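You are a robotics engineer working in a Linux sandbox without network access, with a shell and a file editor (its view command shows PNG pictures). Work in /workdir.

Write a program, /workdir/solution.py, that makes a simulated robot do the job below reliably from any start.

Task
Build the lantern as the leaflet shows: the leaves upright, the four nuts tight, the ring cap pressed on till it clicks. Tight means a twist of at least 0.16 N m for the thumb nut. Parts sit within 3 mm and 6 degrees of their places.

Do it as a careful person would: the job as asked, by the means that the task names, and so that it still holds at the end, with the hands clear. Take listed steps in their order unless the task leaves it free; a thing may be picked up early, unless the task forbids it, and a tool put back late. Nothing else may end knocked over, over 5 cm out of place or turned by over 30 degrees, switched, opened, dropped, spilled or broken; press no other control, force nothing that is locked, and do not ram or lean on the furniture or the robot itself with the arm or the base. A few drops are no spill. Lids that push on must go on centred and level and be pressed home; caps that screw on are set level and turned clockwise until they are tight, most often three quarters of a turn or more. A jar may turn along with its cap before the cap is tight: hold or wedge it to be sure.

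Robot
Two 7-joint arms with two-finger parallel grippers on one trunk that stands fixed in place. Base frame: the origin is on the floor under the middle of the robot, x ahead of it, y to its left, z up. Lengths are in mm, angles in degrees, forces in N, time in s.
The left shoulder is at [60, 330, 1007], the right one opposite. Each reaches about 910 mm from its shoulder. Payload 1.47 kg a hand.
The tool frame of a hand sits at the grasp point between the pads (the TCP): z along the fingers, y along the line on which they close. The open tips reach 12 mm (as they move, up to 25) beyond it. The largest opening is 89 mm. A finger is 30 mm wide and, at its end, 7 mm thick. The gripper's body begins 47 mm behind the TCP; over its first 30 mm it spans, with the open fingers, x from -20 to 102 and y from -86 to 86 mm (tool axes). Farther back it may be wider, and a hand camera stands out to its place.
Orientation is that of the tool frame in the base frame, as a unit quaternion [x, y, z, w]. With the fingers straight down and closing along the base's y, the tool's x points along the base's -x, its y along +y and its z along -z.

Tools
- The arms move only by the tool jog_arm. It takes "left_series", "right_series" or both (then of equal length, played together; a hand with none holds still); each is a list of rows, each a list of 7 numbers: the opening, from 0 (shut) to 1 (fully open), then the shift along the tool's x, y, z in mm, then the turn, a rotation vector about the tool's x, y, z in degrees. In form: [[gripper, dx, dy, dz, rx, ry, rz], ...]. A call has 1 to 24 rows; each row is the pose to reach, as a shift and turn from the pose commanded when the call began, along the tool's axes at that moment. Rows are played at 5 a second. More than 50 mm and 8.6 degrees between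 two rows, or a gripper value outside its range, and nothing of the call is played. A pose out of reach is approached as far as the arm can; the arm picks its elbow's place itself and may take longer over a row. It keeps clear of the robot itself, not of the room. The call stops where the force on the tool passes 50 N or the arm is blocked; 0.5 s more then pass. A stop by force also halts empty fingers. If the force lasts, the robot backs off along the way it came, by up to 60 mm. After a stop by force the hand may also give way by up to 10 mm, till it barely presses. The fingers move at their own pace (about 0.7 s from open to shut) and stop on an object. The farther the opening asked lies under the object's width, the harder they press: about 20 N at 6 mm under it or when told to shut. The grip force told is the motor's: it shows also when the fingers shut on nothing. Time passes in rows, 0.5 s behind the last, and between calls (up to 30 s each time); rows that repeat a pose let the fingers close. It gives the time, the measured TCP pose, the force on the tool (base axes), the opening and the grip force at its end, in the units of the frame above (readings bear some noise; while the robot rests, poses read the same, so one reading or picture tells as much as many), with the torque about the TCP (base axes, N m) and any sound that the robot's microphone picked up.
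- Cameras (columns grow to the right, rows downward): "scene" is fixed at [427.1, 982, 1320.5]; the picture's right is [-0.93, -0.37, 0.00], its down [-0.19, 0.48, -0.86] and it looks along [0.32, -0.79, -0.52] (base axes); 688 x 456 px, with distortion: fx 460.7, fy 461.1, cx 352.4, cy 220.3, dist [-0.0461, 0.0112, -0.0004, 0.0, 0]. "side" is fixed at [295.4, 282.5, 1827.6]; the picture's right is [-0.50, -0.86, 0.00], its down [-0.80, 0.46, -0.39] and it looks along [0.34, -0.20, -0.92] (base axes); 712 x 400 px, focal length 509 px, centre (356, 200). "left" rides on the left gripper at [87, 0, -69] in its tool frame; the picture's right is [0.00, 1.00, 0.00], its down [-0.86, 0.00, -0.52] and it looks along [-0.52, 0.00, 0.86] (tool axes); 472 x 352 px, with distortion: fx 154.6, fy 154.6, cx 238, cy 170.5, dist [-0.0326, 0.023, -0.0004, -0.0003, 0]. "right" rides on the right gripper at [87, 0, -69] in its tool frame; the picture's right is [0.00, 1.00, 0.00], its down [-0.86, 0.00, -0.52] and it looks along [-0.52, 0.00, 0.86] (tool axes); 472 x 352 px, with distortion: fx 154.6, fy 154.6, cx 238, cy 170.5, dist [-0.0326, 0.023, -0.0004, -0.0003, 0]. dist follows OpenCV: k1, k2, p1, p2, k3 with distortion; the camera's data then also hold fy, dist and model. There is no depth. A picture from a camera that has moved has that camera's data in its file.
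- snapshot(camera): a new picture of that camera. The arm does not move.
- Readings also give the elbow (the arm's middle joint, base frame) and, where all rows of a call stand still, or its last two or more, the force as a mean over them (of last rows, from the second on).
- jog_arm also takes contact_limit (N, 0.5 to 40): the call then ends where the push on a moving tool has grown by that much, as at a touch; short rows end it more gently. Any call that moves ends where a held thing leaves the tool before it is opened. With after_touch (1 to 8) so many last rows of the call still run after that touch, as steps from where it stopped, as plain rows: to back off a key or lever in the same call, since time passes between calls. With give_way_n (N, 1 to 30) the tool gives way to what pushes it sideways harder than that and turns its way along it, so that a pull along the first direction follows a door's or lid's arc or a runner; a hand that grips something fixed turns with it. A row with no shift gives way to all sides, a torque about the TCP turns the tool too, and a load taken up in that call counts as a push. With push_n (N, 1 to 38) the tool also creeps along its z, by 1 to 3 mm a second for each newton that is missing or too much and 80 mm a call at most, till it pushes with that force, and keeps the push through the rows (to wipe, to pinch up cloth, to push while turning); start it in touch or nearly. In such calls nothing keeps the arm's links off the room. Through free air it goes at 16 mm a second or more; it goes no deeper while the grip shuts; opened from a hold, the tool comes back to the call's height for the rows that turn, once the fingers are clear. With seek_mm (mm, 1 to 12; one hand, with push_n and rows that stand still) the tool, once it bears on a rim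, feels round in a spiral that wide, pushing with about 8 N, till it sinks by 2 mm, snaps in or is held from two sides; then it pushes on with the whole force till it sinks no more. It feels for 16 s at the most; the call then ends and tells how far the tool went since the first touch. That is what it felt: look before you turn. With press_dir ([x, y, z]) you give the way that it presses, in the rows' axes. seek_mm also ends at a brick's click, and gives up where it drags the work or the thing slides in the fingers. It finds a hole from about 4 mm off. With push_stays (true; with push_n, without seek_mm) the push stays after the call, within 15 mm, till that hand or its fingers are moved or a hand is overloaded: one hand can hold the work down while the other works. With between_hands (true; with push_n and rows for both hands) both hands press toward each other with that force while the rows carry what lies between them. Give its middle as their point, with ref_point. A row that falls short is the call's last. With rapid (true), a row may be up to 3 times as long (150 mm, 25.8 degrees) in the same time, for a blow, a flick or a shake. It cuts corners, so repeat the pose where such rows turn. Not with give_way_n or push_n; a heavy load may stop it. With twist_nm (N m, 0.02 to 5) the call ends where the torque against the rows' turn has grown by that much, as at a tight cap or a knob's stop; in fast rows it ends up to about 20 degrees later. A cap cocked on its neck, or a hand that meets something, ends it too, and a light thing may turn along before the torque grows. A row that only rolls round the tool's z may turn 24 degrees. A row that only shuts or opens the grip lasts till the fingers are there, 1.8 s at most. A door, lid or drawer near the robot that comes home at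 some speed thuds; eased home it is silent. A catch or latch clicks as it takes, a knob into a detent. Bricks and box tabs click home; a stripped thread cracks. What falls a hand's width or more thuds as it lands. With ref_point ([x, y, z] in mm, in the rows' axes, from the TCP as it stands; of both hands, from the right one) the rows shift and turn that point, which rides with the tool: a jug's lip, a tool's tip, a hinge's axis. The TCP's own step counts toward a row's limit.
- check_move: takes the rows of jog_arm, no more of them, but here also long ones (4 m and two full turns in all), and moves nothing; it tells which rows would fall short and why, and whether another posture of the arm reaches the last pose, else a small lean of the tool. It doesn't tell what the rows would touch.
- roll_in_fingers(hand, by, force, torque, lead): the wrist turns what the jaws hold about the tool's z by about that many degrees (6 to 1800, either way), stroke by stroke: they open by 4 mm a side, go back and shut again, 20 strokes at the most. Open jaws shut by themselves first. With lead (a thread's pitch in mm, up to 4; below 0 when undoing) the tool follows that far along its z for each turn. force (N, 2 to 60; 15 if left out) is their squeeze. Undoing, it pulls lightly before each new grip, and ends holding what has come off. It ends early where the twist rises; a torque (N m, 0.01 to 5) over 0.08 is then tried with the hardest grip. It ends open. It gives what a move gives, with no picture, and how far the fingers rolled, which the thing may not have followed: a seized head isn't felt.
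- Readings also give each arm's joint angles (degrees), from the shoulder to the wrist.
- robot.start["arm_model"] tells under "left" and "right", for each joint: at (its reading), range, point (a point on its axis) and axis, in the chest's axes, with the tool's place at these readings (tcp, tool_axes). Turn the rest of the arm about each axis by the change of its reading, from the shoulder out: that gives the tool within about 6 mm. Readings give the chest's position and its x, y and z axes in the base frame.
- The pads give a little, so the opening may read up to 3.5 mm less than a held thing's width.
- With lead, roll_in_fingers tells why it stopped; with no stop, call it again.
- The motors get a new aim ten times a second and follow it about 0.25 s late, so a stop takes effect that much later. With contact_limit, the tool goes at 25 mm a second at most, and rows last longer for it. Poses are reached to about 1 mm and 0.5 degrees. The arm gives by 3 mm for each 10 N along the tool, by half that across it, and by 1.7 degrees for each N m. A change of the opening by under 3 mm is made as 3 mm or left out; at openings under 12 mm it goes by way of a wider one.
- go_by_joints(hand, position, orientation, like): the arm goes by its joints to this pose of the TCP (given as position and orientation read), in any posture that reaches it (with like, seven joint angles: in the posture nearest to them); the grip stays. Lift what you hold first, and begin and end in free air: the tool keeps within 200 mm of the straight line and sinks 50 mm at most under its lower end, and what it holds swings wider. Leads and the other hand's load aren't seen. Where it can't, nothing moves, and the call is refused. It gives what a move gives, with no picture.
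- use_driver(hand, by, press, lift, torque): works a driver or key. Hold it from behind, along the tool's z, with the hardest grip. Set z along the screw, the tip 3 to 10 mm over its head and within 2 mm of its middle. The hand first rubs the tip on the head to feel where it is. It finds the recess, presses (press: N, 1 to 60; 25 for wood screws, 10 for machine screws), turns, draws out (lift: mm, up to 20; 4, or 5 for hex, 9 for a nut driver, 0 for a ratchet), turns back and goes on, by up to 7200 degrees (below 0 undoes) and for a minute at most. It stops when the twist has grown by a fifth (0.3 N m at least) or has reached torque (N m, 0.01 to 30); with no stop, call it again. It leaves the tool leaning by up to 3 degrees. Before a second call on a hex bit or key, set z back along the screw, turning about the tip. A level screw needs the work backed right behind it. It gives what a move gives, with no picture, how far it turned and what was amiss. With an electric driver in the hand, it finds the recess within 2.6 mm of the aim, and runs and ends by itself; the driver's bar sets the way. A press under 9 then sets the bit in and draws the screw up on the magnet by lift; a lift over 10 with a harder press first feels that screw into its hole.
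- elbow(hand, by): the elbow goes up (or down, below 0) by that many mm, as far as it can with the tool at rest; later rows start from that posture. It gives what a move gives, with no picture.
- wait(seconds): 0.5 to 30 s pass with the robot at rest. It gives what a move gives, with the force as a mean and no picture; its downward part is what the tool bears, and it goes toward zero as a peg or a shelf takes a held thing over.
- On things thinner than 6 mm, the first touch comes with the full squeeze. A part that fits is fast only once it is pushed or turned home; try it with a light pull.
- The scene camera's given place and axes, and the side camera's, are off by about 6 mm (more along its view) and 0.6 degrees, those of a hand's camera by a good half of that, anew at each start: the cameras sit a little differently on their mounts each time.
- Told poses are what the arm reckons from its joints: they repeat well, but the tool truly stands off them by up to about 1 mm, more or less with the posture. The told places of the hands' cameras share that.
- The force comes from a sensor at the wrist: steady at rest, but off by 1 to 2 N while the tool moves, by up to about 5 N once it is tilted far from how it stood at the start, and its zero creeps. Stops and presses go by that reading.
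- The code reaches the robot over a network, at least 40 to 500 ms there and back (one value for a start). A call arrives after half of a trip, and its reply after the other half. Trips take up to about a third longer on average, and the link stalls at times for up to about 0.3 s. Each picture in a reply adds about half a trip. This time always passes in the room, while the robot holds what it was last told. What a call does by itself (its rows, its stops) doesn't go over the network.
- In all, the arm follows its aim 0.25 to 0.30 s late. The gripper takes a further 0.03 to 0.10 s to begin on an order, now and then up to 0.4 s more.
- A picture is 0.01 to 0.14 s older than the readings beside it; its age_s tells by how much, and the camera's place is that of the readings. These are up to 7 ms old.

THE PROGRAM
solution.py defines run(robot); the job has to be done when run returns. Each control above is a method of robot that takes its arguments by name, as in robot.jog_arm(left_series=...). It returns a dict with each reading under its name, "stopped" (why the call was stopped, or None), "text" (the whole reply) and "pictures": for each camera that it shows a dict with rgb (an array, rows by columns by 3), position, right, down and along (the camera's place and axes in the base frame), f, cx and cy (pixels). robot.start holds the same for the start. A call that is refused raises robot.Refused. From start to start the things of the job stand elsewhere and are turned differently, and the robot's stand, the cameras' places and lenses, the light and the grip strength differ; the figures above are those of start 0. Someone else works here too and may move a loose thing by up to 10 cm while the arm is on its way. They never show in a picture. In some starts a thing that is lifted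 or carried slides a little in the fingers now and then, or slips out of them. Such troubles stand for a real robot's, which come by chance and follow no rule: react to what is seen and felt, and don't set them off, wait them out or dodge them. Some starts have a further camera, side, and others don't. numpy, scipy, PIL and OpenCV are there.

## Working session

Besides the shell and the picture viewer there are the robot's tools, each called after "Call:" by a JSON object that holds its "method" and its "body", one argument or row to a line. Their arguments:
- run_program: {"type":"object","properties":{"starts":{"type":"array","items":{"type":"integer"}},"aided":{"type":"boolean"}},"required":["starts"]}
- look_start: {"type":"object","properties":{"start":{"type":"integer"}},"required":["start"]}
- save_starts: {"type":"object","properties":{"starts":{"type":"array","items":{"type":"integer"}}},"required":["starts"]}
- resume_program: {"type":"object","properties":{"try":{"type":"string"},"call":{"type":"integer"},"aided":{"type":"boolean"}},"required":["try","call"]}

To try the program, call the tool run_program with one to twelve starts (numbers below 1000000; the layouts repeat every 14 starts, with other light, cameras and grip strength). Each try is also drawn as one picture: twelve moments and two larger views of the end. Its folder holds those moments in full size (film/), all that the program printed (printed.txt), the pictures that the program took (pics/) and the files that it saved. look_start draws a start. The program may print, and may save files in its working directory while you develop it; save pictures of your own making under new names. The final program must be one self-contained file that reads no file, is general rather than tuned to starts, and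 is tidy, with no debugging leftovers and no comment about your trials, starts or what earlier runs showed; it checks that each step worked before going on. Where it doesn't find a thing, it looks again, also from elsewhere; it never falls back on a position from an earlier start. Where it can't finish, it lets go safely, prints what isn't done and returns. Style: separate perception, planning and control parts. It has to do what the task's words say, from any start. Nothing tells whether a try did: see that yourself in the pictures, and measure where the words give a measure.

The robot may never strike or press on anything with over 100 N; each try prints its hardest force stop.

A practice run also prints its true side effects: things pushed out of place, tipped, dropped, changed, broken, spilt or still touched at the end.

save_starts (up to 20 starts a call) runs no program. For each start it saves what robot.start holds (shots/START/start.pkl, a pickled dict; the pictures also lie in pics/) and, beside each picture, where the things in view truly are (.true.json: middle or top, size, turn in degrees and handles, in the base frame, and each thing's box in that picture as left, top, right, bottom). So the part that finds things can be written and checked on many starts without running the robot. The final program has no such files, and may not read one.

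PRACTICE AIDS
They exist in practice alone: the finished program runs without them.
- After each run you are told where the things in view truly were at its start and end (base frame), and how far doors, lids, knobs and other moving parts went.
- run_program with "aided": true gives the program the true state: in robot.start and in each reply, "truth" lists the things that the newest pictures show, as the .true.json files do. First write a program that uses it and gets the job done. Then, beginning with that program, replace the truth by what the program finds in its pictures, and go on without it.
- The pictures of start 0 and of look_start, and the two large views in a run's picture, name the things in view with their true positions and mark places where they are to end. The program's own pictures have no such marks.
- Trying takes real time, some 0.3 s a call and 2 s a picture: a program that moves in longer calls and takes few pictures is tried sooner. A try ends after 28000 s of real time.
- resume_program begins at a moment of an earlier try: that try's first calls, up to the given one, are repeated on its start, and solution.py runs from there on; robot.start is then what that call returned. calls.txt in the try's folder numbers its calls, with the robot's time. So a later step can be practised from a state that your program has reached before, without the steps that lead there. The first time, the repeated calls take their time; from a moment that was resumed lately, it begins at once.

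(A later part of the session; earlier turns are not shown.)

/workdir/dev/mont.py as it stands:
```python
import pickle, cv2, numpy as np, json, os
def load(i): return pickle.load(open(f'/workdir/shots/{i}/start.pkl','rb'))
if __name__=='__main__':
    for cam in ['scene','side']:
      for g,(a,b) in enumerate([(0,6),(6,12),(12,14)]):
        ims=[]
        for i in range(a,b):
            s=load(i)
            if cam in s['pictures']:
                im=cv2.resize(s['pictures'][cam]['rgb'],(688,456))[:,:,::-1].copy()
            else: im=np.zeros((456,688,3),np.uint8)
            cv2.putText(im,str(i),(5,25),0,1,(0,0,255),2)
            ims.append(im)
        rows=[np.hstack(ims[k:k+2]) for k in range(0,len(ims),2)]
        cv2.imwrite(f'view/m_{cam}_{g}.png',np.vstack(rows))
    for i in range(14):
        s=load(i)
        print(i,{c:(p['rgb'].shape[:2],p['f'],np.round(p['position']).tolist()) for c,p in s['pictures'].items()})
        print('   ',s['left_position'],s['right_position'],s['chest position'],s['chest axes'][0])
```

View /workdir/view/m_scene_0.png

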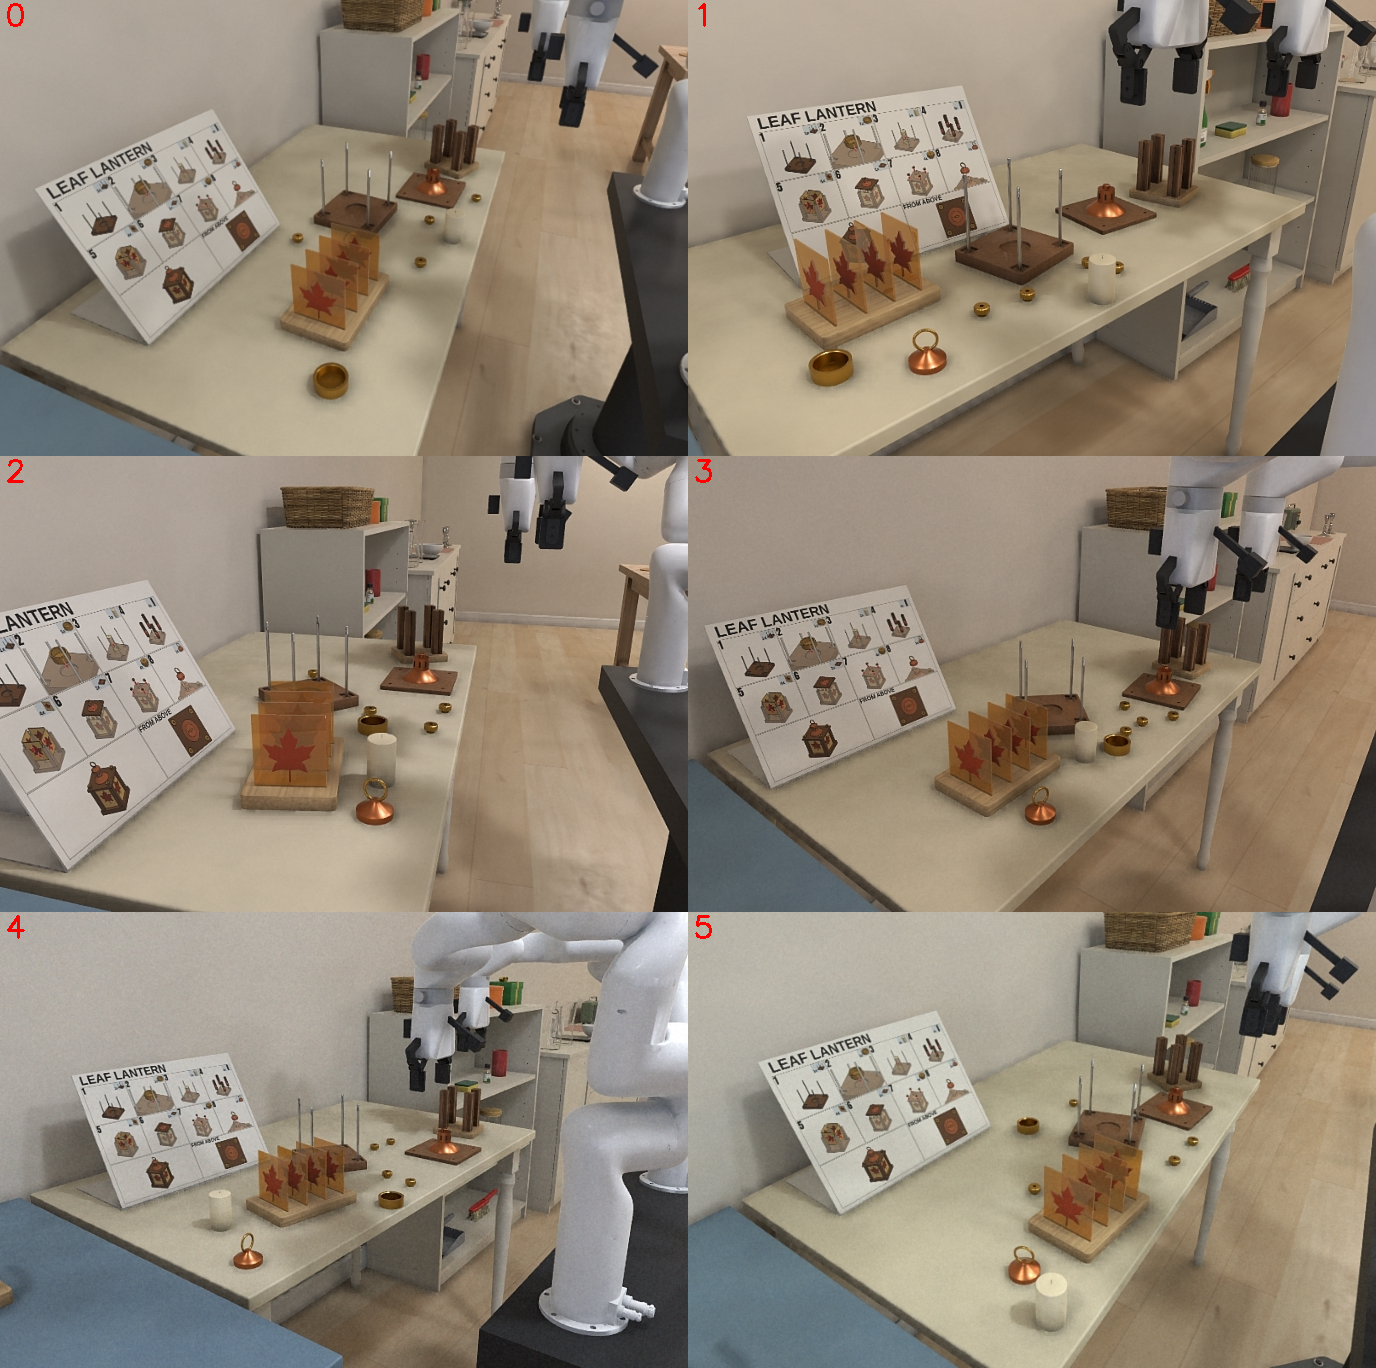

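View /workdir/view/m_scene_1.png

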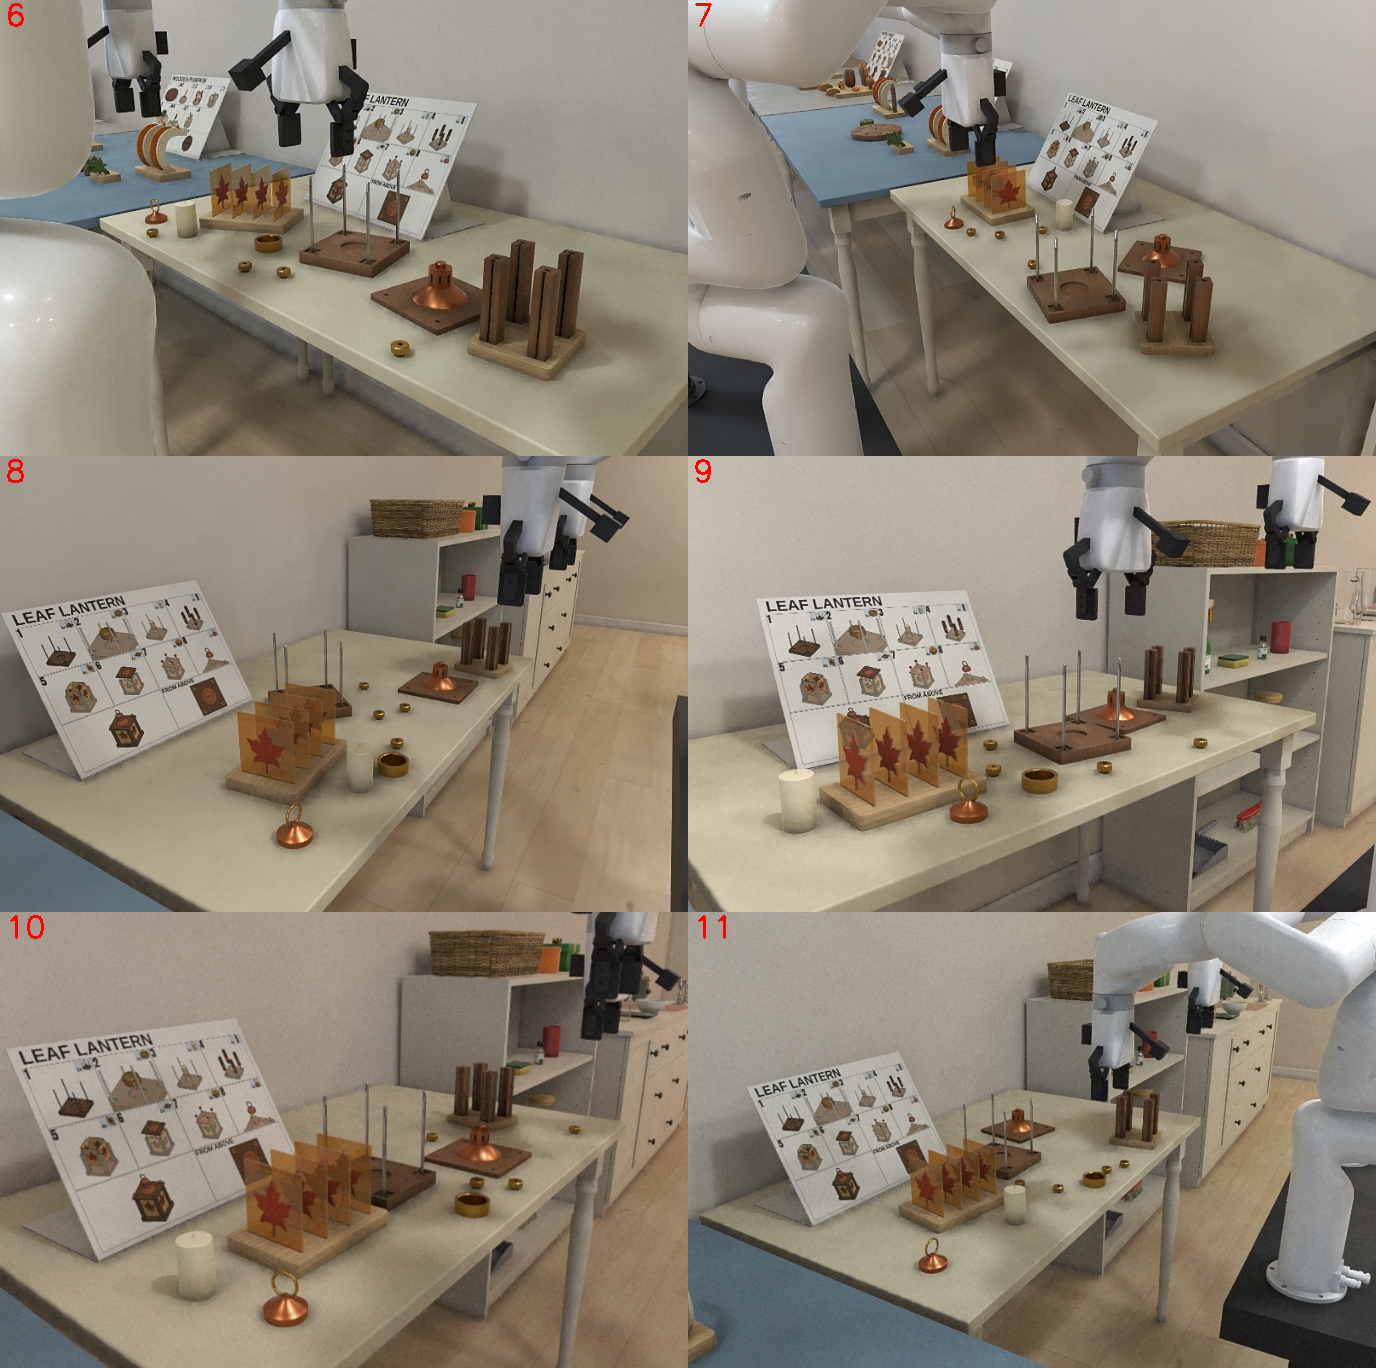

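View /workdir/view/m_side_0.png

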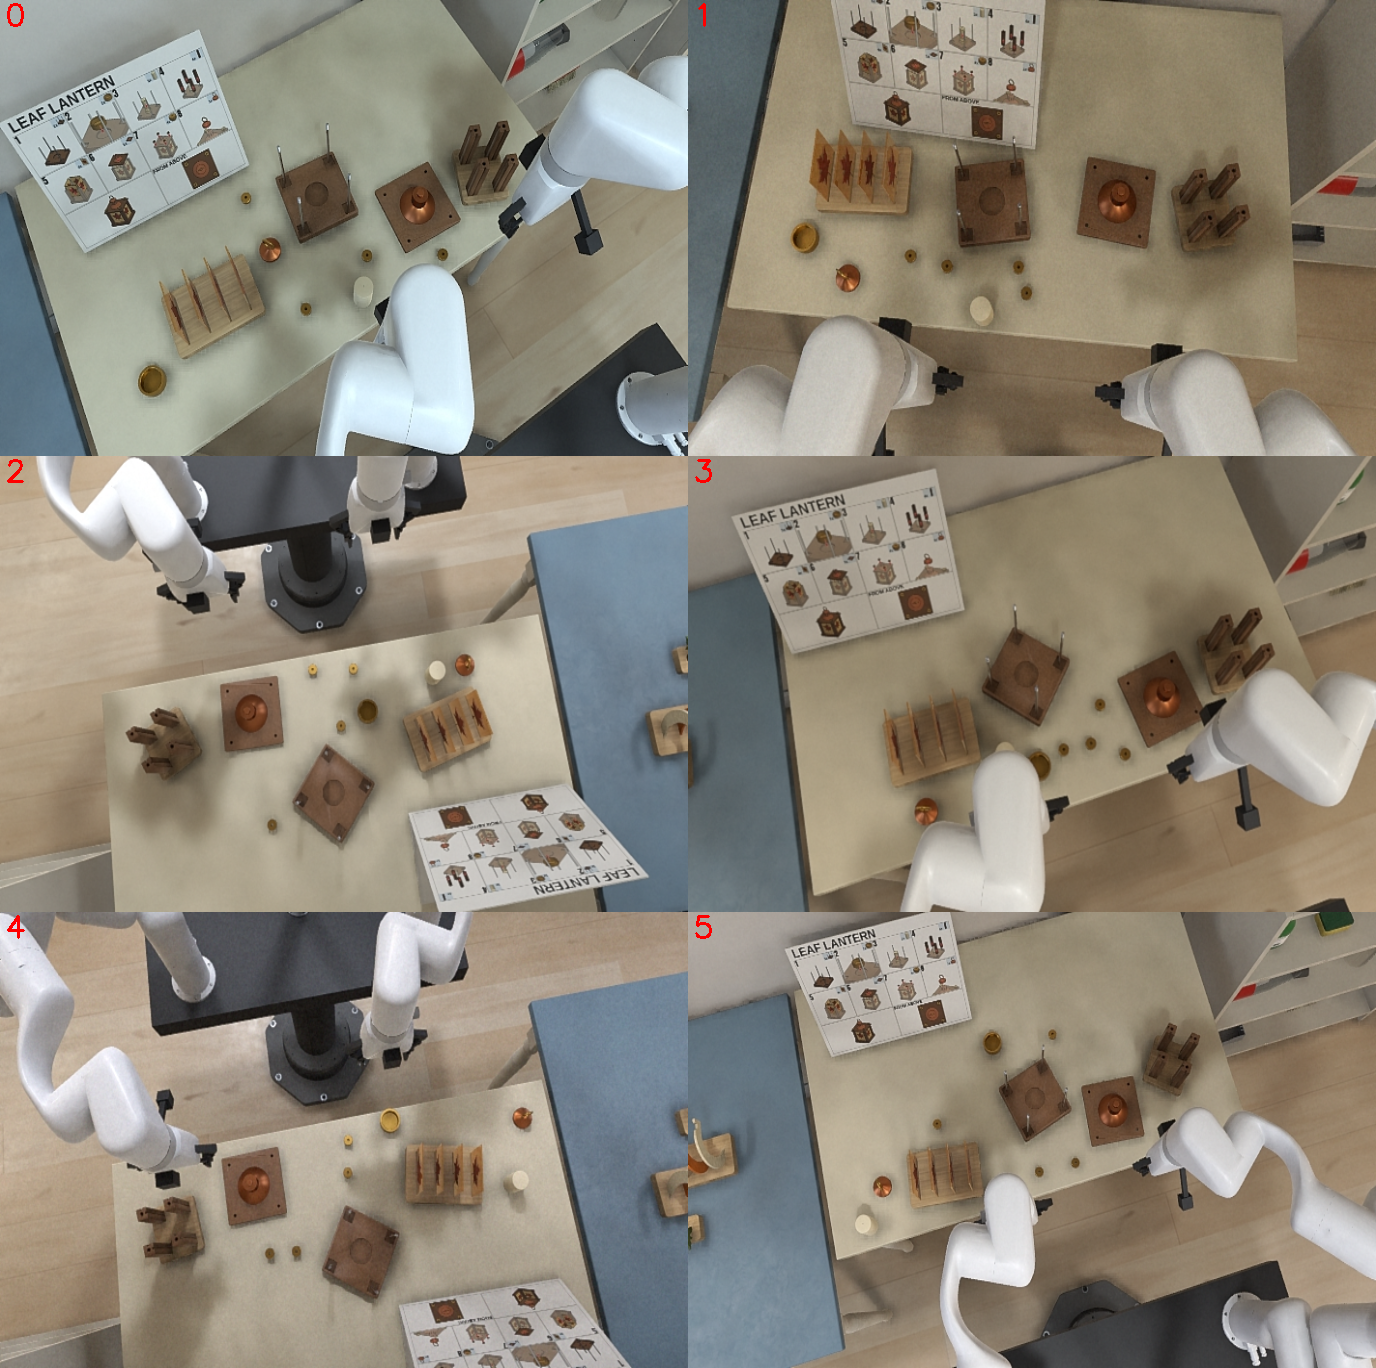

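```bash
cd /workdir; cat > dev/truth.py <<'EOF'
import json,glob
def truth(i):
    out=[]
    for f in glob.glob(f'/workdir/shots/{i}/pics/*.true.json'):
        for t in json.load(open(f))['things']:
            if not any(o['name']==t['name'] and o['centre']==t['centre'] for o in out): out.append(t)
    return sorted(out,key=lambda t:t['name'])
if __name__=='__main__':
    for i in range(14):
        print('---',i)
        d={}
        for t in truth(i): d.setdefault(t['name'],[]).append((int(t['centre'][0]),int(t['centre'][1]),int(t['yaw']))+((t['tilt'],) if t['tilt'] else ()))
        for k,v in d.items(): print('  ',k,v)
    print(set((t['name'],tuple(t['size']),tuple(t['foot_top_z'])) for i in range(14) for t in truth(i)))
EOF
python3 dev/truth.py
python3 -c "
import sys; sys.path.insert(0,'dev')
from mont import *
a=load(10)['pictures']['scene']['rgb'][100:350,0:300]
cv2.imwrite('view/a.png',cv2.resize(a,None,fx=4.5,fy=4.5,interpolation=cv2.INTER_CUBIC)[:,:,::-1])
a=load(6)['pictures']['scene']['rgb'][170:400,280:600]
cv2.imwrite('view/b.png',cv2.resize(a,None,fx=4.5,fy=4.5,interpolation=cv2.INTER_CUBIC)[:,:,::-1])
"
```

```text
--- 0
   candle dish [(630, 553, 82)]
   corner post [(597, -260, 68), (572, -321, 68), (665, -288, 68), (641, -349, 68)]
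   lantern base [(777, 70, 174)]
   lantern candle [(540, 83, -55)]
   lantern roof [(638, -131, -93)]
   leaf pane [(697, 452, -3, 1), (694, 404, -3, 1), (691, 356, -3, 1), (688, 308, -3, 1)]
   ring cap [(732, 220, 34)]
   thumb nut [(860, 219, -4), (581, 206, 79), (605, 32, 179)]
--- 1
   candle dish [(616, 603, -146)]
   corner post [(686, -229, 103), (701, -293, 103), (758, -212, 103), (773, -277, 103)]
   lantern base [(716, 207, -170)]
   lantern candle [(510, 205, -144)]
   lantern roof [(741, -65, -96)]
   leaf pane [(736, 563, 3, 1), (738, 515, 3, 1), (740, 467, 3, 1), (742, 419, 3, 1)]
   ring cap [(551, 499, 60)]
   thumb nut [(588, 290, -49), (599, 139, -95), (553, 118, 99)]
--- 2
   candle dish [(634, 96, -124)]
   corner post [(577, -408, 115), (605, -468, 115), (643, -377, 115), (672, -436, 115)]
   lantern base [(795, -19, 47)]
   lantern candle [(579, 283, -100)]
   lantern roof [(590, -207, -91)]
   leaf pane [(689, 365, 12, 1), (699, 318, 12, 1), (710, 271, 12, 1), (720, 224, 12, 1)]
   ring cap [(569, 373, 173)]
   thumb nut [(517, -33, 109), (655, 22, 151), (532, 75, 102)]
--- 3
   candle dish [(567, 81, -83)]
   corner post [(614, -376, 86), (609, -442, 86), (688, -381, 86), (683, -447, 86)]
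   lantern base [(752, 56, 45)]
   lantern candle [(599, 147, 1)]
   lantern roof [(620, -233, -83)]
   leaf pane [(683, 369, -1, 1), (682, 321, -1, 1), (682, 273, -1, 1), (681, 225, -1, 1)]
   ring cap [(557, 340, 76)]
   thumb nut [(577, -45, 65), (536, -112, -54), (645, -90, -104)]
--- 4
   candle dish [(511, 160, 10)]
   corner post [(617, -406, 99), (627, -471, 99), (690, -395, 99), (700, -460, 99)]
   lantern base [(787, 30, -33)]
   lantern candle [(708, 453, 122)]
   lantern roof [(596, -224, -89)]
   leaf pane [(671, 346, -11, 1), (662, 299, -11, 1), (653, 252, -11, 1), (643, 205, -11, 1)]
   ring cap [(564, 520, 99)]
   thumb nut [(610, 27, 142), (537, 41, -133), (759, -134, 56)]
--- 5
   candle dish [(881, 159, -74)]
   corner post [(682, -272, 54), (643, -325, 54), (741, -316, 54), (702, -369, 54)]
   lantern base [(708, 77, 16)]
   lantern candle [(531, 595, 158)]
   lantern roof [(624, -132, -95)]
   leaf pane [(601, 439, -6, 1), (596, 391, -6, 1), (591, 344, -6, 1), (586, 296, -6, 1)]
   ring cap [(614, 544, -163)]
   thumb nut [(721, 362, -53), (533, 112, 93), (527, 9, -23)]
--- 6
   candle dish [(638, 295, 79)]
   corner post [(607, -240, 96), (614, -305, 96), (680, -232, 96), (687, -297, 96)]
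   lantern base [(725, 140, -74)]
   lantern candle [(564, 483, -20)]
   lantern roof [(676, -98, 82)]
   leaf pane [(679, 523, 31, 1), (703, 482, 31, 1), (728, 441, 31, 1), (753, 400, 31, 1)]
   ring cap [(565, 629, -81)]
   thumb nut [(508, 528, -2), (537, 227, -57), (570, 158, 118)]
--- 7
   candle dish [(735, 649, 121)]
   corner post [(655, -220, 58), (620, -276, 58), (718, -259, 58), (683, -315, 58)]
   lantern base [(596, -64, 166)]
   lantern candle [(767, 238, 160)]
   lantern roof [(843, -38, -55)]
   leaf pane [(680, 511, 0, 1), (680, 463, 0, 1), (680, 415, 0, 1), (680, 367, 0, 1)]
   ring cap [(537, 398, 50)]
   thumb nut [(592, 90, 27), (705, 240, 62), (550, 320, 6)]
--- 8
   candle dish [(592, 205, -100)]
   corner post [(596, -376, 80), (585, -441, 80), (669, -389, 80), (657, -454, 80)]
   lantern base [(877, 54, -40)]
   lantern candle [(613, 282, 0)]
   lantern roof [(675, -211, -179)]
   leaf pane [(735, 362, 7, 1), (741, 314, 7, 1), (747, 267, 7, 1), (753, 219, 7, 1)]
   ring cap [(623, 441, 90)]
   thumb nut [(685, -38, 13), (624, 126, -47), (715, 25, 49)]
--- 9
   candle dish [(570, 307, -91)]
   corner post [(699, -246, 114), (726, -306, 114), (766, -216, 114), (793, -276, 114)]
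   lantern base [(680, 128, 170)]
   lantern candle [(672, 622, 160)]
   lantern roof [(740, -66, -85)]
   leaf pane [(672, 544, 0, 1), (671, 496, 0, 1), (671, 448, 0, 1), (671, 400, 0, 1)]
   ring cap [(559, 444, 16)]
   thumb nut [(655, 326, -30), (548, 188, 27), (761, 249, -79)]
--- 10
   candle dish [(540, 126, -157)]
   corner post [(718, -298, 79), (706, -362, 79), (791, -311, 79), (779, -376, 79)]
   lantern base [(718, 135, -179)]
   lantern candle [(689, 530, 168)]
   lantern roof [(641, -100, -91)]
   leaf pane [(680, 411, 0, 1), (680, 363, 0, 1), (680, 315, 0, 1), (680, 267, 0, 1)]
   ring cap [(578, 498, 14)]
   thumb nut [(524, 1, -164), (578, 34, 1), (771, -146, 107)]
--- 11
   candle dish [(543, 138, 79)]
   corner post [(530, -160, 98), (540, -225, 98), (604, -149, 98), (613, -215, 98)]
   lantern base [(799, 147, 0)]
   lantern candle [(599, 386, -65)]
   lantern roof [(897, -91, 170)]
   leaf pane [(752, 470, -11, 1), (744, 423, -11, 1), (735, 376, -11, 1), (726, 329, -11, 1)]
   ring cap [(629, 602, 88)]
   thumb nut [(679, 242, 92), (546, 65, 166), (592, 220, -64)]
--- 12
   candle dish [(851, 144, -71)]
   corner post [(647, -315, 65), (619, -375, 65), (714, -346, 65), (686, -406, 65)]
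   lantern base [(692, 63, -98)]
   lantern candle [(577, 233, 31)]
   lantern roof [(630, -170, -90)]
   leaf pane [(689, 352, -1, 1), (689, 304, -1, 1), (688, 256, -1, 1), (687, 208, -1, 1)]
   ring cap [(768, 439, -12)]
   thumb nut [(516, -110, -59), (829, -34, -49), (542, -3, 116)]
--- 13
   candle dish [(594, 23, -85)]
   corner post [(586, -398, 102), (600, -463, 102), (659, -383, 102), (672, -448, 102)]
   lantern base [(830, 13, 129)]
   lantern candle [(633, 332, 174)]
   lantern roof [(697, -211, -102)]
   leaf pane [(776, 370, -13, 1), (765, 323, -13, 1), (754, 276, -13, 1), (744, 230, -13, 1)]
   ring cap [(672, 467, 153)]
   thumb nut [(634, 178, 145), (685, 32, 167), (585, 103, -75)]
{('lantern base', (154.0, 154.0, 163.0), (740.0, 903.0)), ('lantern candle', (42.0, 42.0, 77.0), (740.0, 817.0)), ('thumb nut', (24.0, 23.0, 15.0), (740.0, 755.0)), ('candle dish', (54.0, 54.0, 20.0), (740.0, 760.0)), ('ring cap', (50.0, 48.0, 55.0), (740.0, 795.0)), ('leaf pane', (99.0, 3.0, 119.0), (746.0, 865.0)), ('lantern roof', (154.0, 154.0, 68.0), (740.0, 808.0)), ('corner post', (24.0, 24.0, 125.0), (746.0, 871.0))}
```

View /workdir/view/a.png

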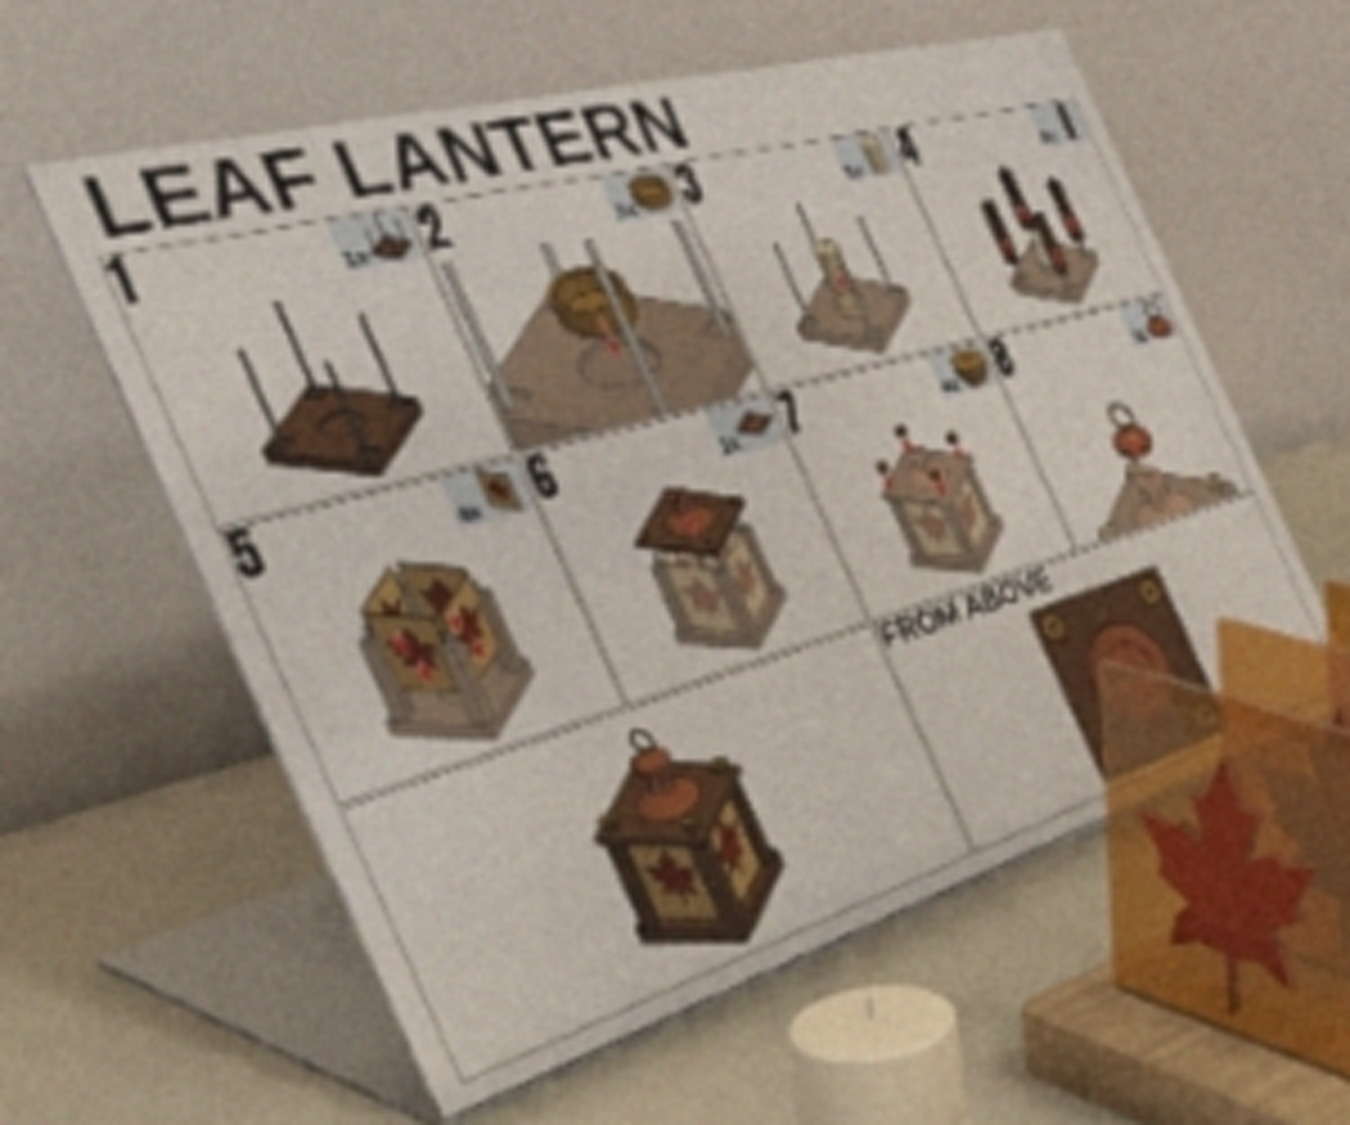

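View /workdir/view/b.png

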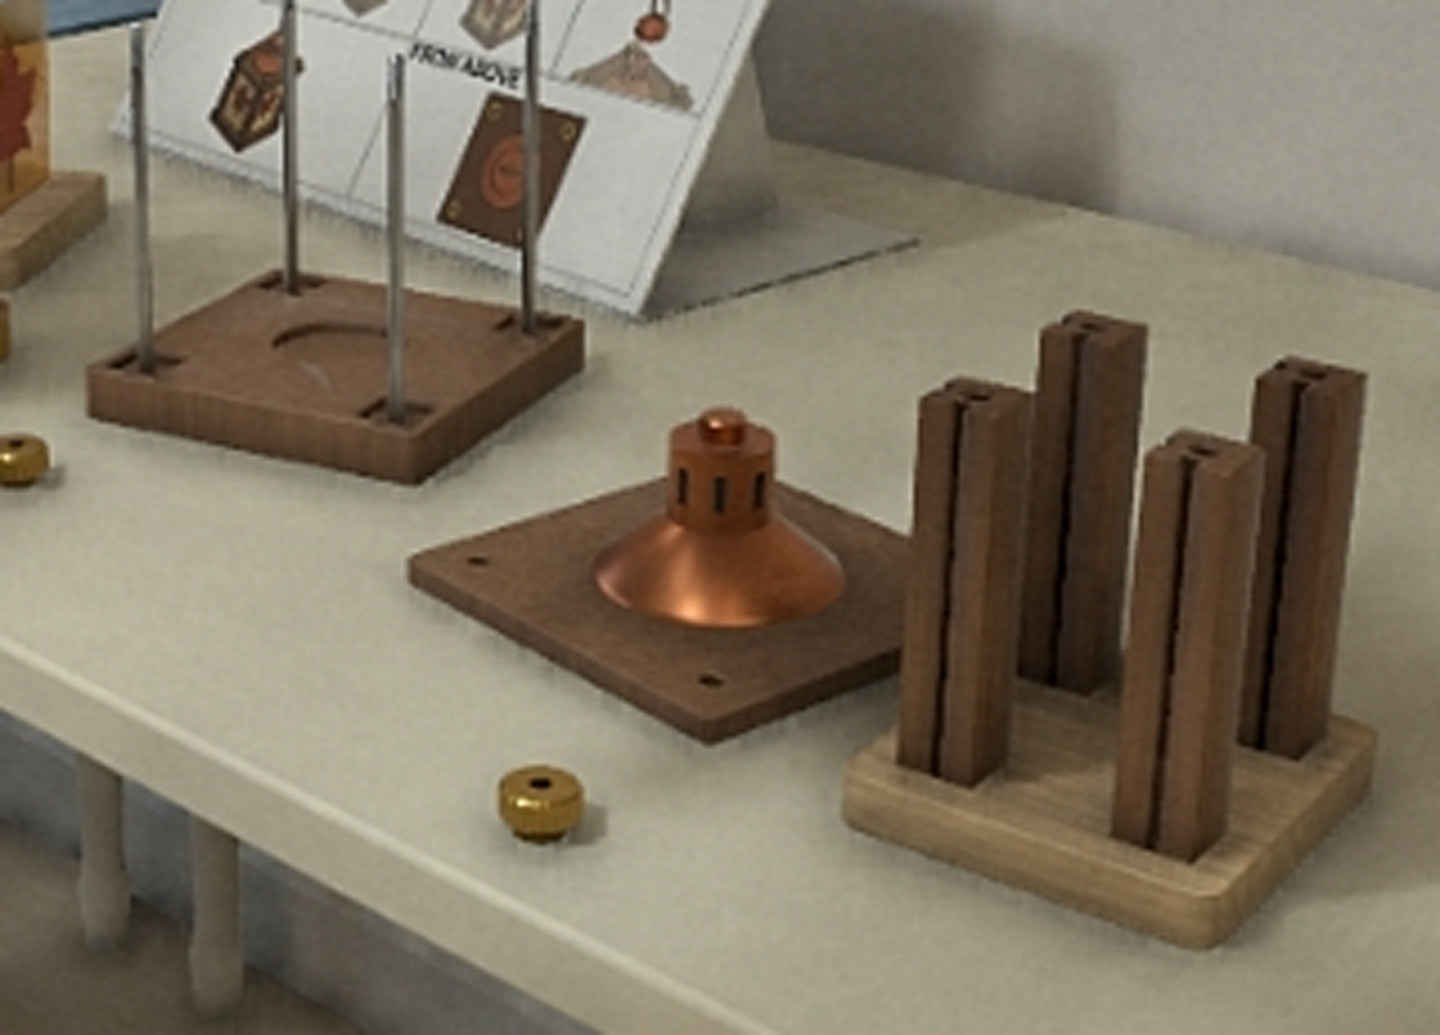

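```bash
cd /workdir; cat > dev/lib0.py <<'EOF'
import numpy as np, time, pickle, os, cv2
from scipy.spatial.transform import Rotation as Rot

def tool_R(heading, tilt=0.0, roll=0.0):
    """fingers lean toward heading by tilt; roll about tool z"""
    return (Rot.from_euler('z',heading,degrees=True)*Rot.from_euler('y',180-tilt,degrees=True)*Rot.from_euler('z',roll,degrees=True)).as_matrix()

class Arm:
    def __init__(s,robot,side):
        s.r=robot; s.side=side; s.grip=1.0; s.upd(robot.start)
    def upd(s,rep):
        s.rep=rep
        if s.side+'_position' in rep:
            s.p=np.array(rep[s.side+'_position'],float); s.R=Rot.from_quat(rep[s.side+'_orientation']).as_matrix()
            s.q=np.array(rep[s.side+'_joint angles']); s.F=np.array(rep[s.side+'_contact_force']); s.M=np.array(rep[s.side+'_moment']); s.w=rep[s.side+'_grip_width']
        return rep
    def jog(s,rows,**k):
        return s.upd(s.r.jog_arm(**{s.side+'_series':[[float(v) for v in r] for r in rows]},**k))
    def rows(s,p,R,step=40,astep=8):
        d=s.R.T@(np.array(p,float)-s.p); w=Rot.from_matrix(s.R.T@R).as_rotvec(degrees=True)
        n=int(max(1,np.ceil(np.linalg.norm(d)/step),np.ceil(np.linalg.norm(w)/astep)))
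        return [[s.grip,*(d*(i+1)/n),*(w*(i+1)/n)] for i in range(n)]
    def move(s,p,R=None,step=40,astep=8,**k):
        if R is None: R=s.R
        while True:
            rows=s.rows(p,R,step,astep)
            rep=s.jog(rows[:24],**k)
            if len(rows)<=24 or rep['stopped']: return rep
    def setgrip(s,g):
        s.grip=g; return s.jog([[g,0,0,0,0,0,0]]*2)
    def go(s,p,R,like=None):
        k={} if like is None else dict(like=[float(v) for v in like])
        return s.upd(s.r.go_by_joints(hand=s.side,position=[float(v) for v in p],orientation=[float(v) for v in Rot.from_matrix(R).as_quat()],**k))
def find(tr,name): return [t for t in tr if t['name']==name]
EOF
cat dev/lib0.py > solution.py; cat >> solution.py <<'EOF'
def run(robot):
    print(os.getcwd()); print(list(robot.start.keys()))
    tr=robot.start['truth']; print(tr)
    L=Arm(robot,'left'); R=Arm(robot,'right')
    t=time.time()
    rep=R.move([520,-290,1000],tool_R(0,0)); print(rep['text'],list(rep['pictures']),time.time()-t)
    t=time.time(); rep=robot.snapshot(camera='right'); print(rep['text'],list(rep.keys()),time.time()-t)
    t=time.time(); rep=R.move([590,-290,920],tool_R(0,0)); print(rep['text'],list(rep['pictures']),time.time()-t)
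    rep=robot.snapshot(camera='right')
    rep=R.move([625,-300,900],tool_R(0,-15)); print(rep['text'],list(rep['pictures']),time.time()-t)
    rep=robot.snapshot(camera='right')
    R.move([625,-300,960],tool_R(0,0));
    R.move([620,-131,900],tool_R(0,0));
    rep=robot.snapshot(camera='right')
    R.move([620,-131,830],tool_R(0,0));
    rep=robot.snapshot(camera='right')
    R.move([560,-131,1000],tool_R(0,0));
    rows=R.rows([800,0,950],tool_R(0,0),200,90)
    print(robot.check_move(right_series=[[float(v) for v in r] for r in rows])['text'])
    R.move([450,-250,1050],tool_R(0,0));
    L.move([600,380,980],tool_R(0,0)); robot.snapshot(camera='left')
    L.move([690,380,900],tool_R(0,0)); robot.snapshot(camera='left')
    L.move([650,200,1000],tool_R(0,0)); 
    rep=L.move([720,90,950],tool_R(-20,20)); print(rep['text']); robot.snapshot(camera='left')
    L.move([600,200,950],tool_R(0,0)); 
    L.move([581,206,790],tool_R(0,0)); robot.snapshot(camera='left')
    L.setgrip(0.3); robot.snapshot(camera='left')
    L.setgrip(0.0); robot.snapshot(camera='left')
    L.setgrip(1.0)
    L.move([600,200,950],tool_R(0,0)); 
    L.move([720,220,830],tool_R(0,10)); robot.snapshot(camera='left')
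    L.move([600,200,950],tool_R(0,0)); 
    open('hello.txt','w').write('x')
EOF
```

```text
(no output)
```

Call:
{"method": "run_program", "body": {
  "starts": [0],
  "aided": true
}}

```text
start 0: the program ran to its end; ended at 37 s after 33 calls; force stops 0; side effects: none; picture: runs/002_start0/film.png
truly, at the start (base frame, mm): lantern base middle [777.0, 70.0, 822.0], turned 174.0 degrees; candle dish middle [630.0, 553.0, 750.0], turned 82.0 degrees; lantern candle middle [540.0, 83.0, 778.0], turned -55.0 degrees; corner post middle [597.0, -260.0, 808.0], turned 68.0 degrees; leaf pane middle [697.0, 452.0, 805.0], turned -3.0 degrees; corner post middle [572.0, -321.0, 808.0], turned 68.0 degrees; leaf pane middle [694.0, 404.0, 805.0], turned -3.0 degrees; corner post middle [665.0, -288.0, 808.0], turned 68.0 degrees; leaf pane middle [691.0, 356.0, 805.0], turned -3.0 degrees; corner post middle [641.0, -349.0, 808.0], turned 68.0 degrees; leaf pane middle [688.0, 308.0, 805.0], turned -3.0 degrees; lantern roof middle [638.0, -131.0, 774.0], turned -93.0 degrees; ring cap middle [732.0, 220.0, 767.0], turned 34.0 degrees; thumb nut middle [860.0, 219.0, 748.0], turned -4.0 degrees; thumb nut middle [581.0, 206.0, 748.0], turned 79.0 degrees; thumb nut middle [605.0, 32.0, 748.0], turned 179.0 degrees
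truly, at the end (base frame, mm): lantern base middle [777.0, 70.0, 822.0], turned 174.0 degrees; candle dish middle [630.0, 553.0, 750.0], turned 82.0 degrees; lantern candle middle [540.0, 83.0, 778.0], turned -55.0 degrees; corner post middle [597.0, -260.0, 808.0], turned 68.0 degrees; leaf pane middle [697.0, 452.0, 805.0], turned -3.0 degrees; corner post middle [572.0, -321.0, 808.0], turned 68.0 degrees; leaf pane middle [694.0, 404.0, 805.0], turned -3.0 degrees; corner post middle [665.0, -288.0, 808.0], turned 68.0 degrees; leaf pane middle [691.0, 356.0, 805.0], turned -3.0 degrees; corner post middle [641.0, -349.0, 808.0], turned 68.0 degrees; leaf pane middle [688.0, 308.0, 805.0], turned -3.0 degrees; lantern roof middle [638.0, -131.0, 774.0], turned -93.0 degrees; ring cap middle [732.0, 220.0, 767.0], turned 34.0 degrees; thumb nut middle [860.0, 219.0, 748.0], turned -4.0 degrees; thumb nut middle [581.0, 206.0, 748.0], turned 79.0 degrees; thumb nut middle [605.0, 32.0, 748.0], turned 179.0 degrees
]
left_contact_force: [0.0, -0.1, 0.0]
left_moment: [0.02, 0.01, 0.0]
left_grip_width: 88.8
left_gripper_force: 0.0
left_joint angles: [61.3, -25.6, -23.1, 120.9, -9.8, 83.0, -138.4]
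left_elbow: [38.2, 413.0, 1292.0]
right_position: [590.0, -291.0, 919.4]
right_orientation: [0.0, 1.0, 0.0, -0.001]
right_contact_force: [0.0, 0.0, 0.1]
right_moment: [0.0, 0.01, -0.01]
right_grip_width: 88.8
right_gripper_force: 0.1
right_joint angles: [126.8, -30.9, -112.1, 105.5, -31.4, 65.5, -154.2]
right_elbow: [198.9, -434.8, 1247.9]
right joints allow a turn about the tool's z of: [340.0, -30.0]
chest position: [-0.2, -0.0, 1007.0]
chest axes: [[1.0, 0.0001, 0.0], [-0.0001, 1.0, 0.0], [0.0, 0.0, 1.0]] [] 0.6217629909515381
t: 4.3
left_position: [365.1, 140.7, 1079.2]
left_orientation: [-0.001, 1.0, 0.0, 0.0]
left_contact_force: [0.0, 0.4, -0.3]
left_moment: [-0.07, 0.0, 0.0]
left_grip_width: 88.8
left_gripper_force: 0.1
left_joint angles: [61.3, -25.6, -23.0, 120.9, -9.8, 82.9, -138.4]
left_elbow: [38.2, 413.0, 1292.0]
right_position: [625.3, -300.0, 900.5]
right_orientation: [0.0, 0.992, 0.0, -0.128]
right_contact_force: [0.1, 0.5, -0.5]
right_moment: [-0.06, 0.06, 0.02]
right_grip_width: 88.8
right_gripper_force: 0.0
right_joint angles: [146.8, -48.0, -123.3, 76.4, -33.9, 89.7, -157.1]
right_elbow: [282.0, -423.0, 1181.9]
right joints allow a turn about the tool's z of: [340.0, -20.0]
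chest position: [-0.2, 0.1, 1007.0]
chest axes: [[1.0, 0.0001, 0.0], [-0.0001, 1.0, -0.0001], [0.0, 0.0001, 1.0]] [] 1.465907096862793
right hand would fall short: row 1, 2 (row 1: joint 1 at its end (1 is at the shoulder); short by 7.0 mm and 0.0 degrees; no clear posture reaches the last pose from here)
t: 23.9
left_position: [719.8, 90.8, 950.3]
left_orientation: [0.171, 0.97, -0.027, 0.168]
left_contact_force: [0.7, 0.3, 0.1]
left_moment: [-0.03, 0.11, -0.01]
left_grip_width: 88.8
left_gripper_force: 0.1
left_joint angles: [161.4, -48.4, -120.1, 78.0, -50.3, 58.8, -155.0]
left_elbow: [299.1, 363.1, 1182.0]
right_position: [450.4, -249.5, 1050.2]
right_orientation: [-0.001, 1.0, 0.001, 0.0]
right_contact_force: [0.1, -0.2, -0.1]
right_moment: [0.03, 0.0, 0.0]
right_grip_width: 88.8
right_gripper_force: 0.1
right_joint angles: [81.1, -32.0, -54.4, 118.2, -25.7, 82.5, -145.3]
right_elbow: [81.9, -464.9, 1271.9]
left joints allow a turn about the tool's z of: [20.0, -340.0]
chest position: [-0.1, -0.0, 1007.0]
chest axes: [[1.0, -0.0001, -0.0001], [0.0001, 1.0, 0.0], [0.0001, 0.0, 1.0]]
```

```bash
cd /workdir; ls -R runs | head -70; cat runs/002_start0/calls.txt | cut -c1-200; head -c 600 runs/002_start0/printed.txt
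```

```text
runs:
002_start0

runs/002_start0:
calls.txt
film
film.png
hello.txt
pics
printed.txt
solution.py

runs/002_start0/film:
00_0s.png
01_6s.png
02_6s.png
03_14s.png
04_20s.png
05_20s.png
06_26s.png
07_26s.png
08_32s.png
09_37s.png
10_37s.png
11_37s.png

runs/002_start0/pics:
000_left.json
000_left.png
000_right.json
000_right.png
000_scene.json
000_scene.png
000_side.json
000_side.png
002_right.json
002_right.png
004_right.json
004_right.png
006_right.json
006_right.png
010_right.json
010_right.png
012_right.json
012_right.png
018_left.json
018_left.png
021_left.json
021_left.png
024_left.json
024_left.png
028_left.json
028_left.png
030_left.json
030_left.png
032_left.json
032_left.png
037_left.json
037_left.png
1 1.7 s jog_arm
2 1.8 s snapshot
3 3.2 s jog_arm
4 3.3 s snapshot
5 4.3 s jog_arm
6 4.4 s snapshot
7 6.3 s jog_arm
8 8.1 s jog_arm
9 8.1 s snapshot
10 9.2 s jog_arm
11 9.3 s snapshot
12 11.0 s jog_arm
13 11.1 s check_move
14 13.6 s jog_arm
15 17.4 s jog_arm
16 17.5 s snapshot
17 19.7 s jog_arm
18 19.8 s snapshot
19 22.5 s jog_arm
20 23.9 s jog_arm
21 24.0 s snapshot
22 25.8 s jog_arm
23 27.2 s jog_arm
24 27.3 s snapshot
25 28.9 s jog_arm
26 29.1 s snapshot
27 30.5 s jog_arm
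28 30.6 s snapshot
29 32.3 s jog_arm
30 33.9 s jog_arm
31 35.7 s jog_arm
32 35.8 s snapshot
33 37.4 s jog_arm
/workdir/runs/002_start0
['stopped', 'text', 't', 'left_position', 'left_orientation', 'left_contact_force', 'left_moment', 'left_grip_width', 'left_gripper_force', 'left_joint angles', 'left_elbow', 'right_position', 'right_orientation', 'right_contact_force', 'right_moment', 'right_grip_width', 'right_gripper_force', 'right_joint angles', 'right_elbow', 'chest position', 'chest axes', 'truth', 'pictures', 'arm_model']
[{'name': 'lantern base', 'centre': [777.0, 70.0, 822.0], 'size': [154.0, 154.0, 163.0], 'yaw': 174.0, 'tilt': 0, 'foot_top_z': [740.0, 903.0]}, {'name': 'candle dish', 'centre
```

View /workdir/runs/002_start0/film.png

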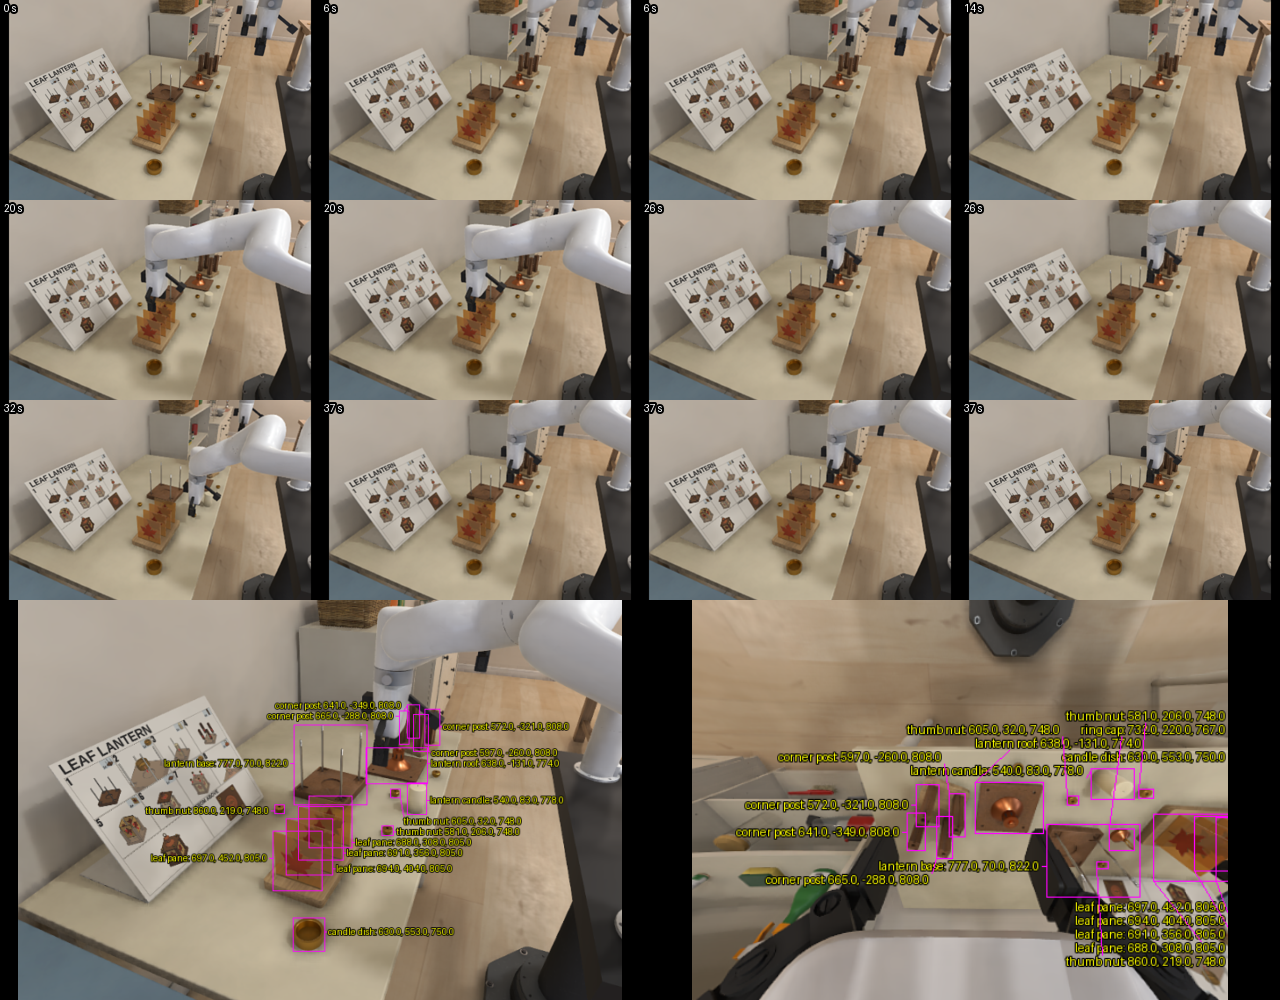

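```bash
cd /workdir; cat > dev/sheet.py <<'EOF'
import sys,cv2,numpy as np,glob,os
def sheet(files,out,cols=3,scale=1.0,crop=None):
    ims=[]
    for f in files:
        im=cv2.imread(f)
        if crop: im=im[crop[1]:crop[3],crop[0]:crop[2]]
        if ims and False: pass
        im=cv2.resize(im,None,fx=scale,fy=scale,interpolation=cv2.INTER_CUBIC)
        cv2.putText(im,os.path.basename(f)[:-4],(5,18),0,0.55,(0,0,255),2); ims.append(im)
    h=max(i.shape[0] for i in ims); w=max(i.shape[1] for i in ims)
    ims=[cv2.copyMakeBorder(i,0,h-i.shape[0],0,w-i.shape[1],0) for i in ims]
    while len(ims)%cols: ims.append(ims[0]*0)
    cv2.imwrite(out,np.vstack([np.hstack(ims[k:k+cols]) for k in range(0,len(ims),cols)]))
if __name__=='__main__':
    import argparse
    ap=argparse.ArgumentParser(); ap.add_argument('f',nargs='+'); ap.add_argument('-c',type=int,default=3); ap.add_argument('-s',type=float,default=1); ap.add_argument('-o',default='/workdir/view/a.png'); ap.add_argument('-r',default=None)
    a=ap.parse_args(); sheet(a.f,a.o,a.c,a.s,[int(v) for v in a.r.split(',')] if a.r else None)
EOF
P=runs/002_start0/pics; python3 dev/sheet.py $P/004_right.png $P/006_right.png $P/010_right.png $P/012_right.png -c 2 -s 1.6; python3 dev/sheet.py $P/018_left.png $P/021_left.png $P/024_left.png $P/028_left.png $P/032_left.png $P/037_left.png -c 2 -s 1.6 -o view/b.png
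```

```text
(no output)
```

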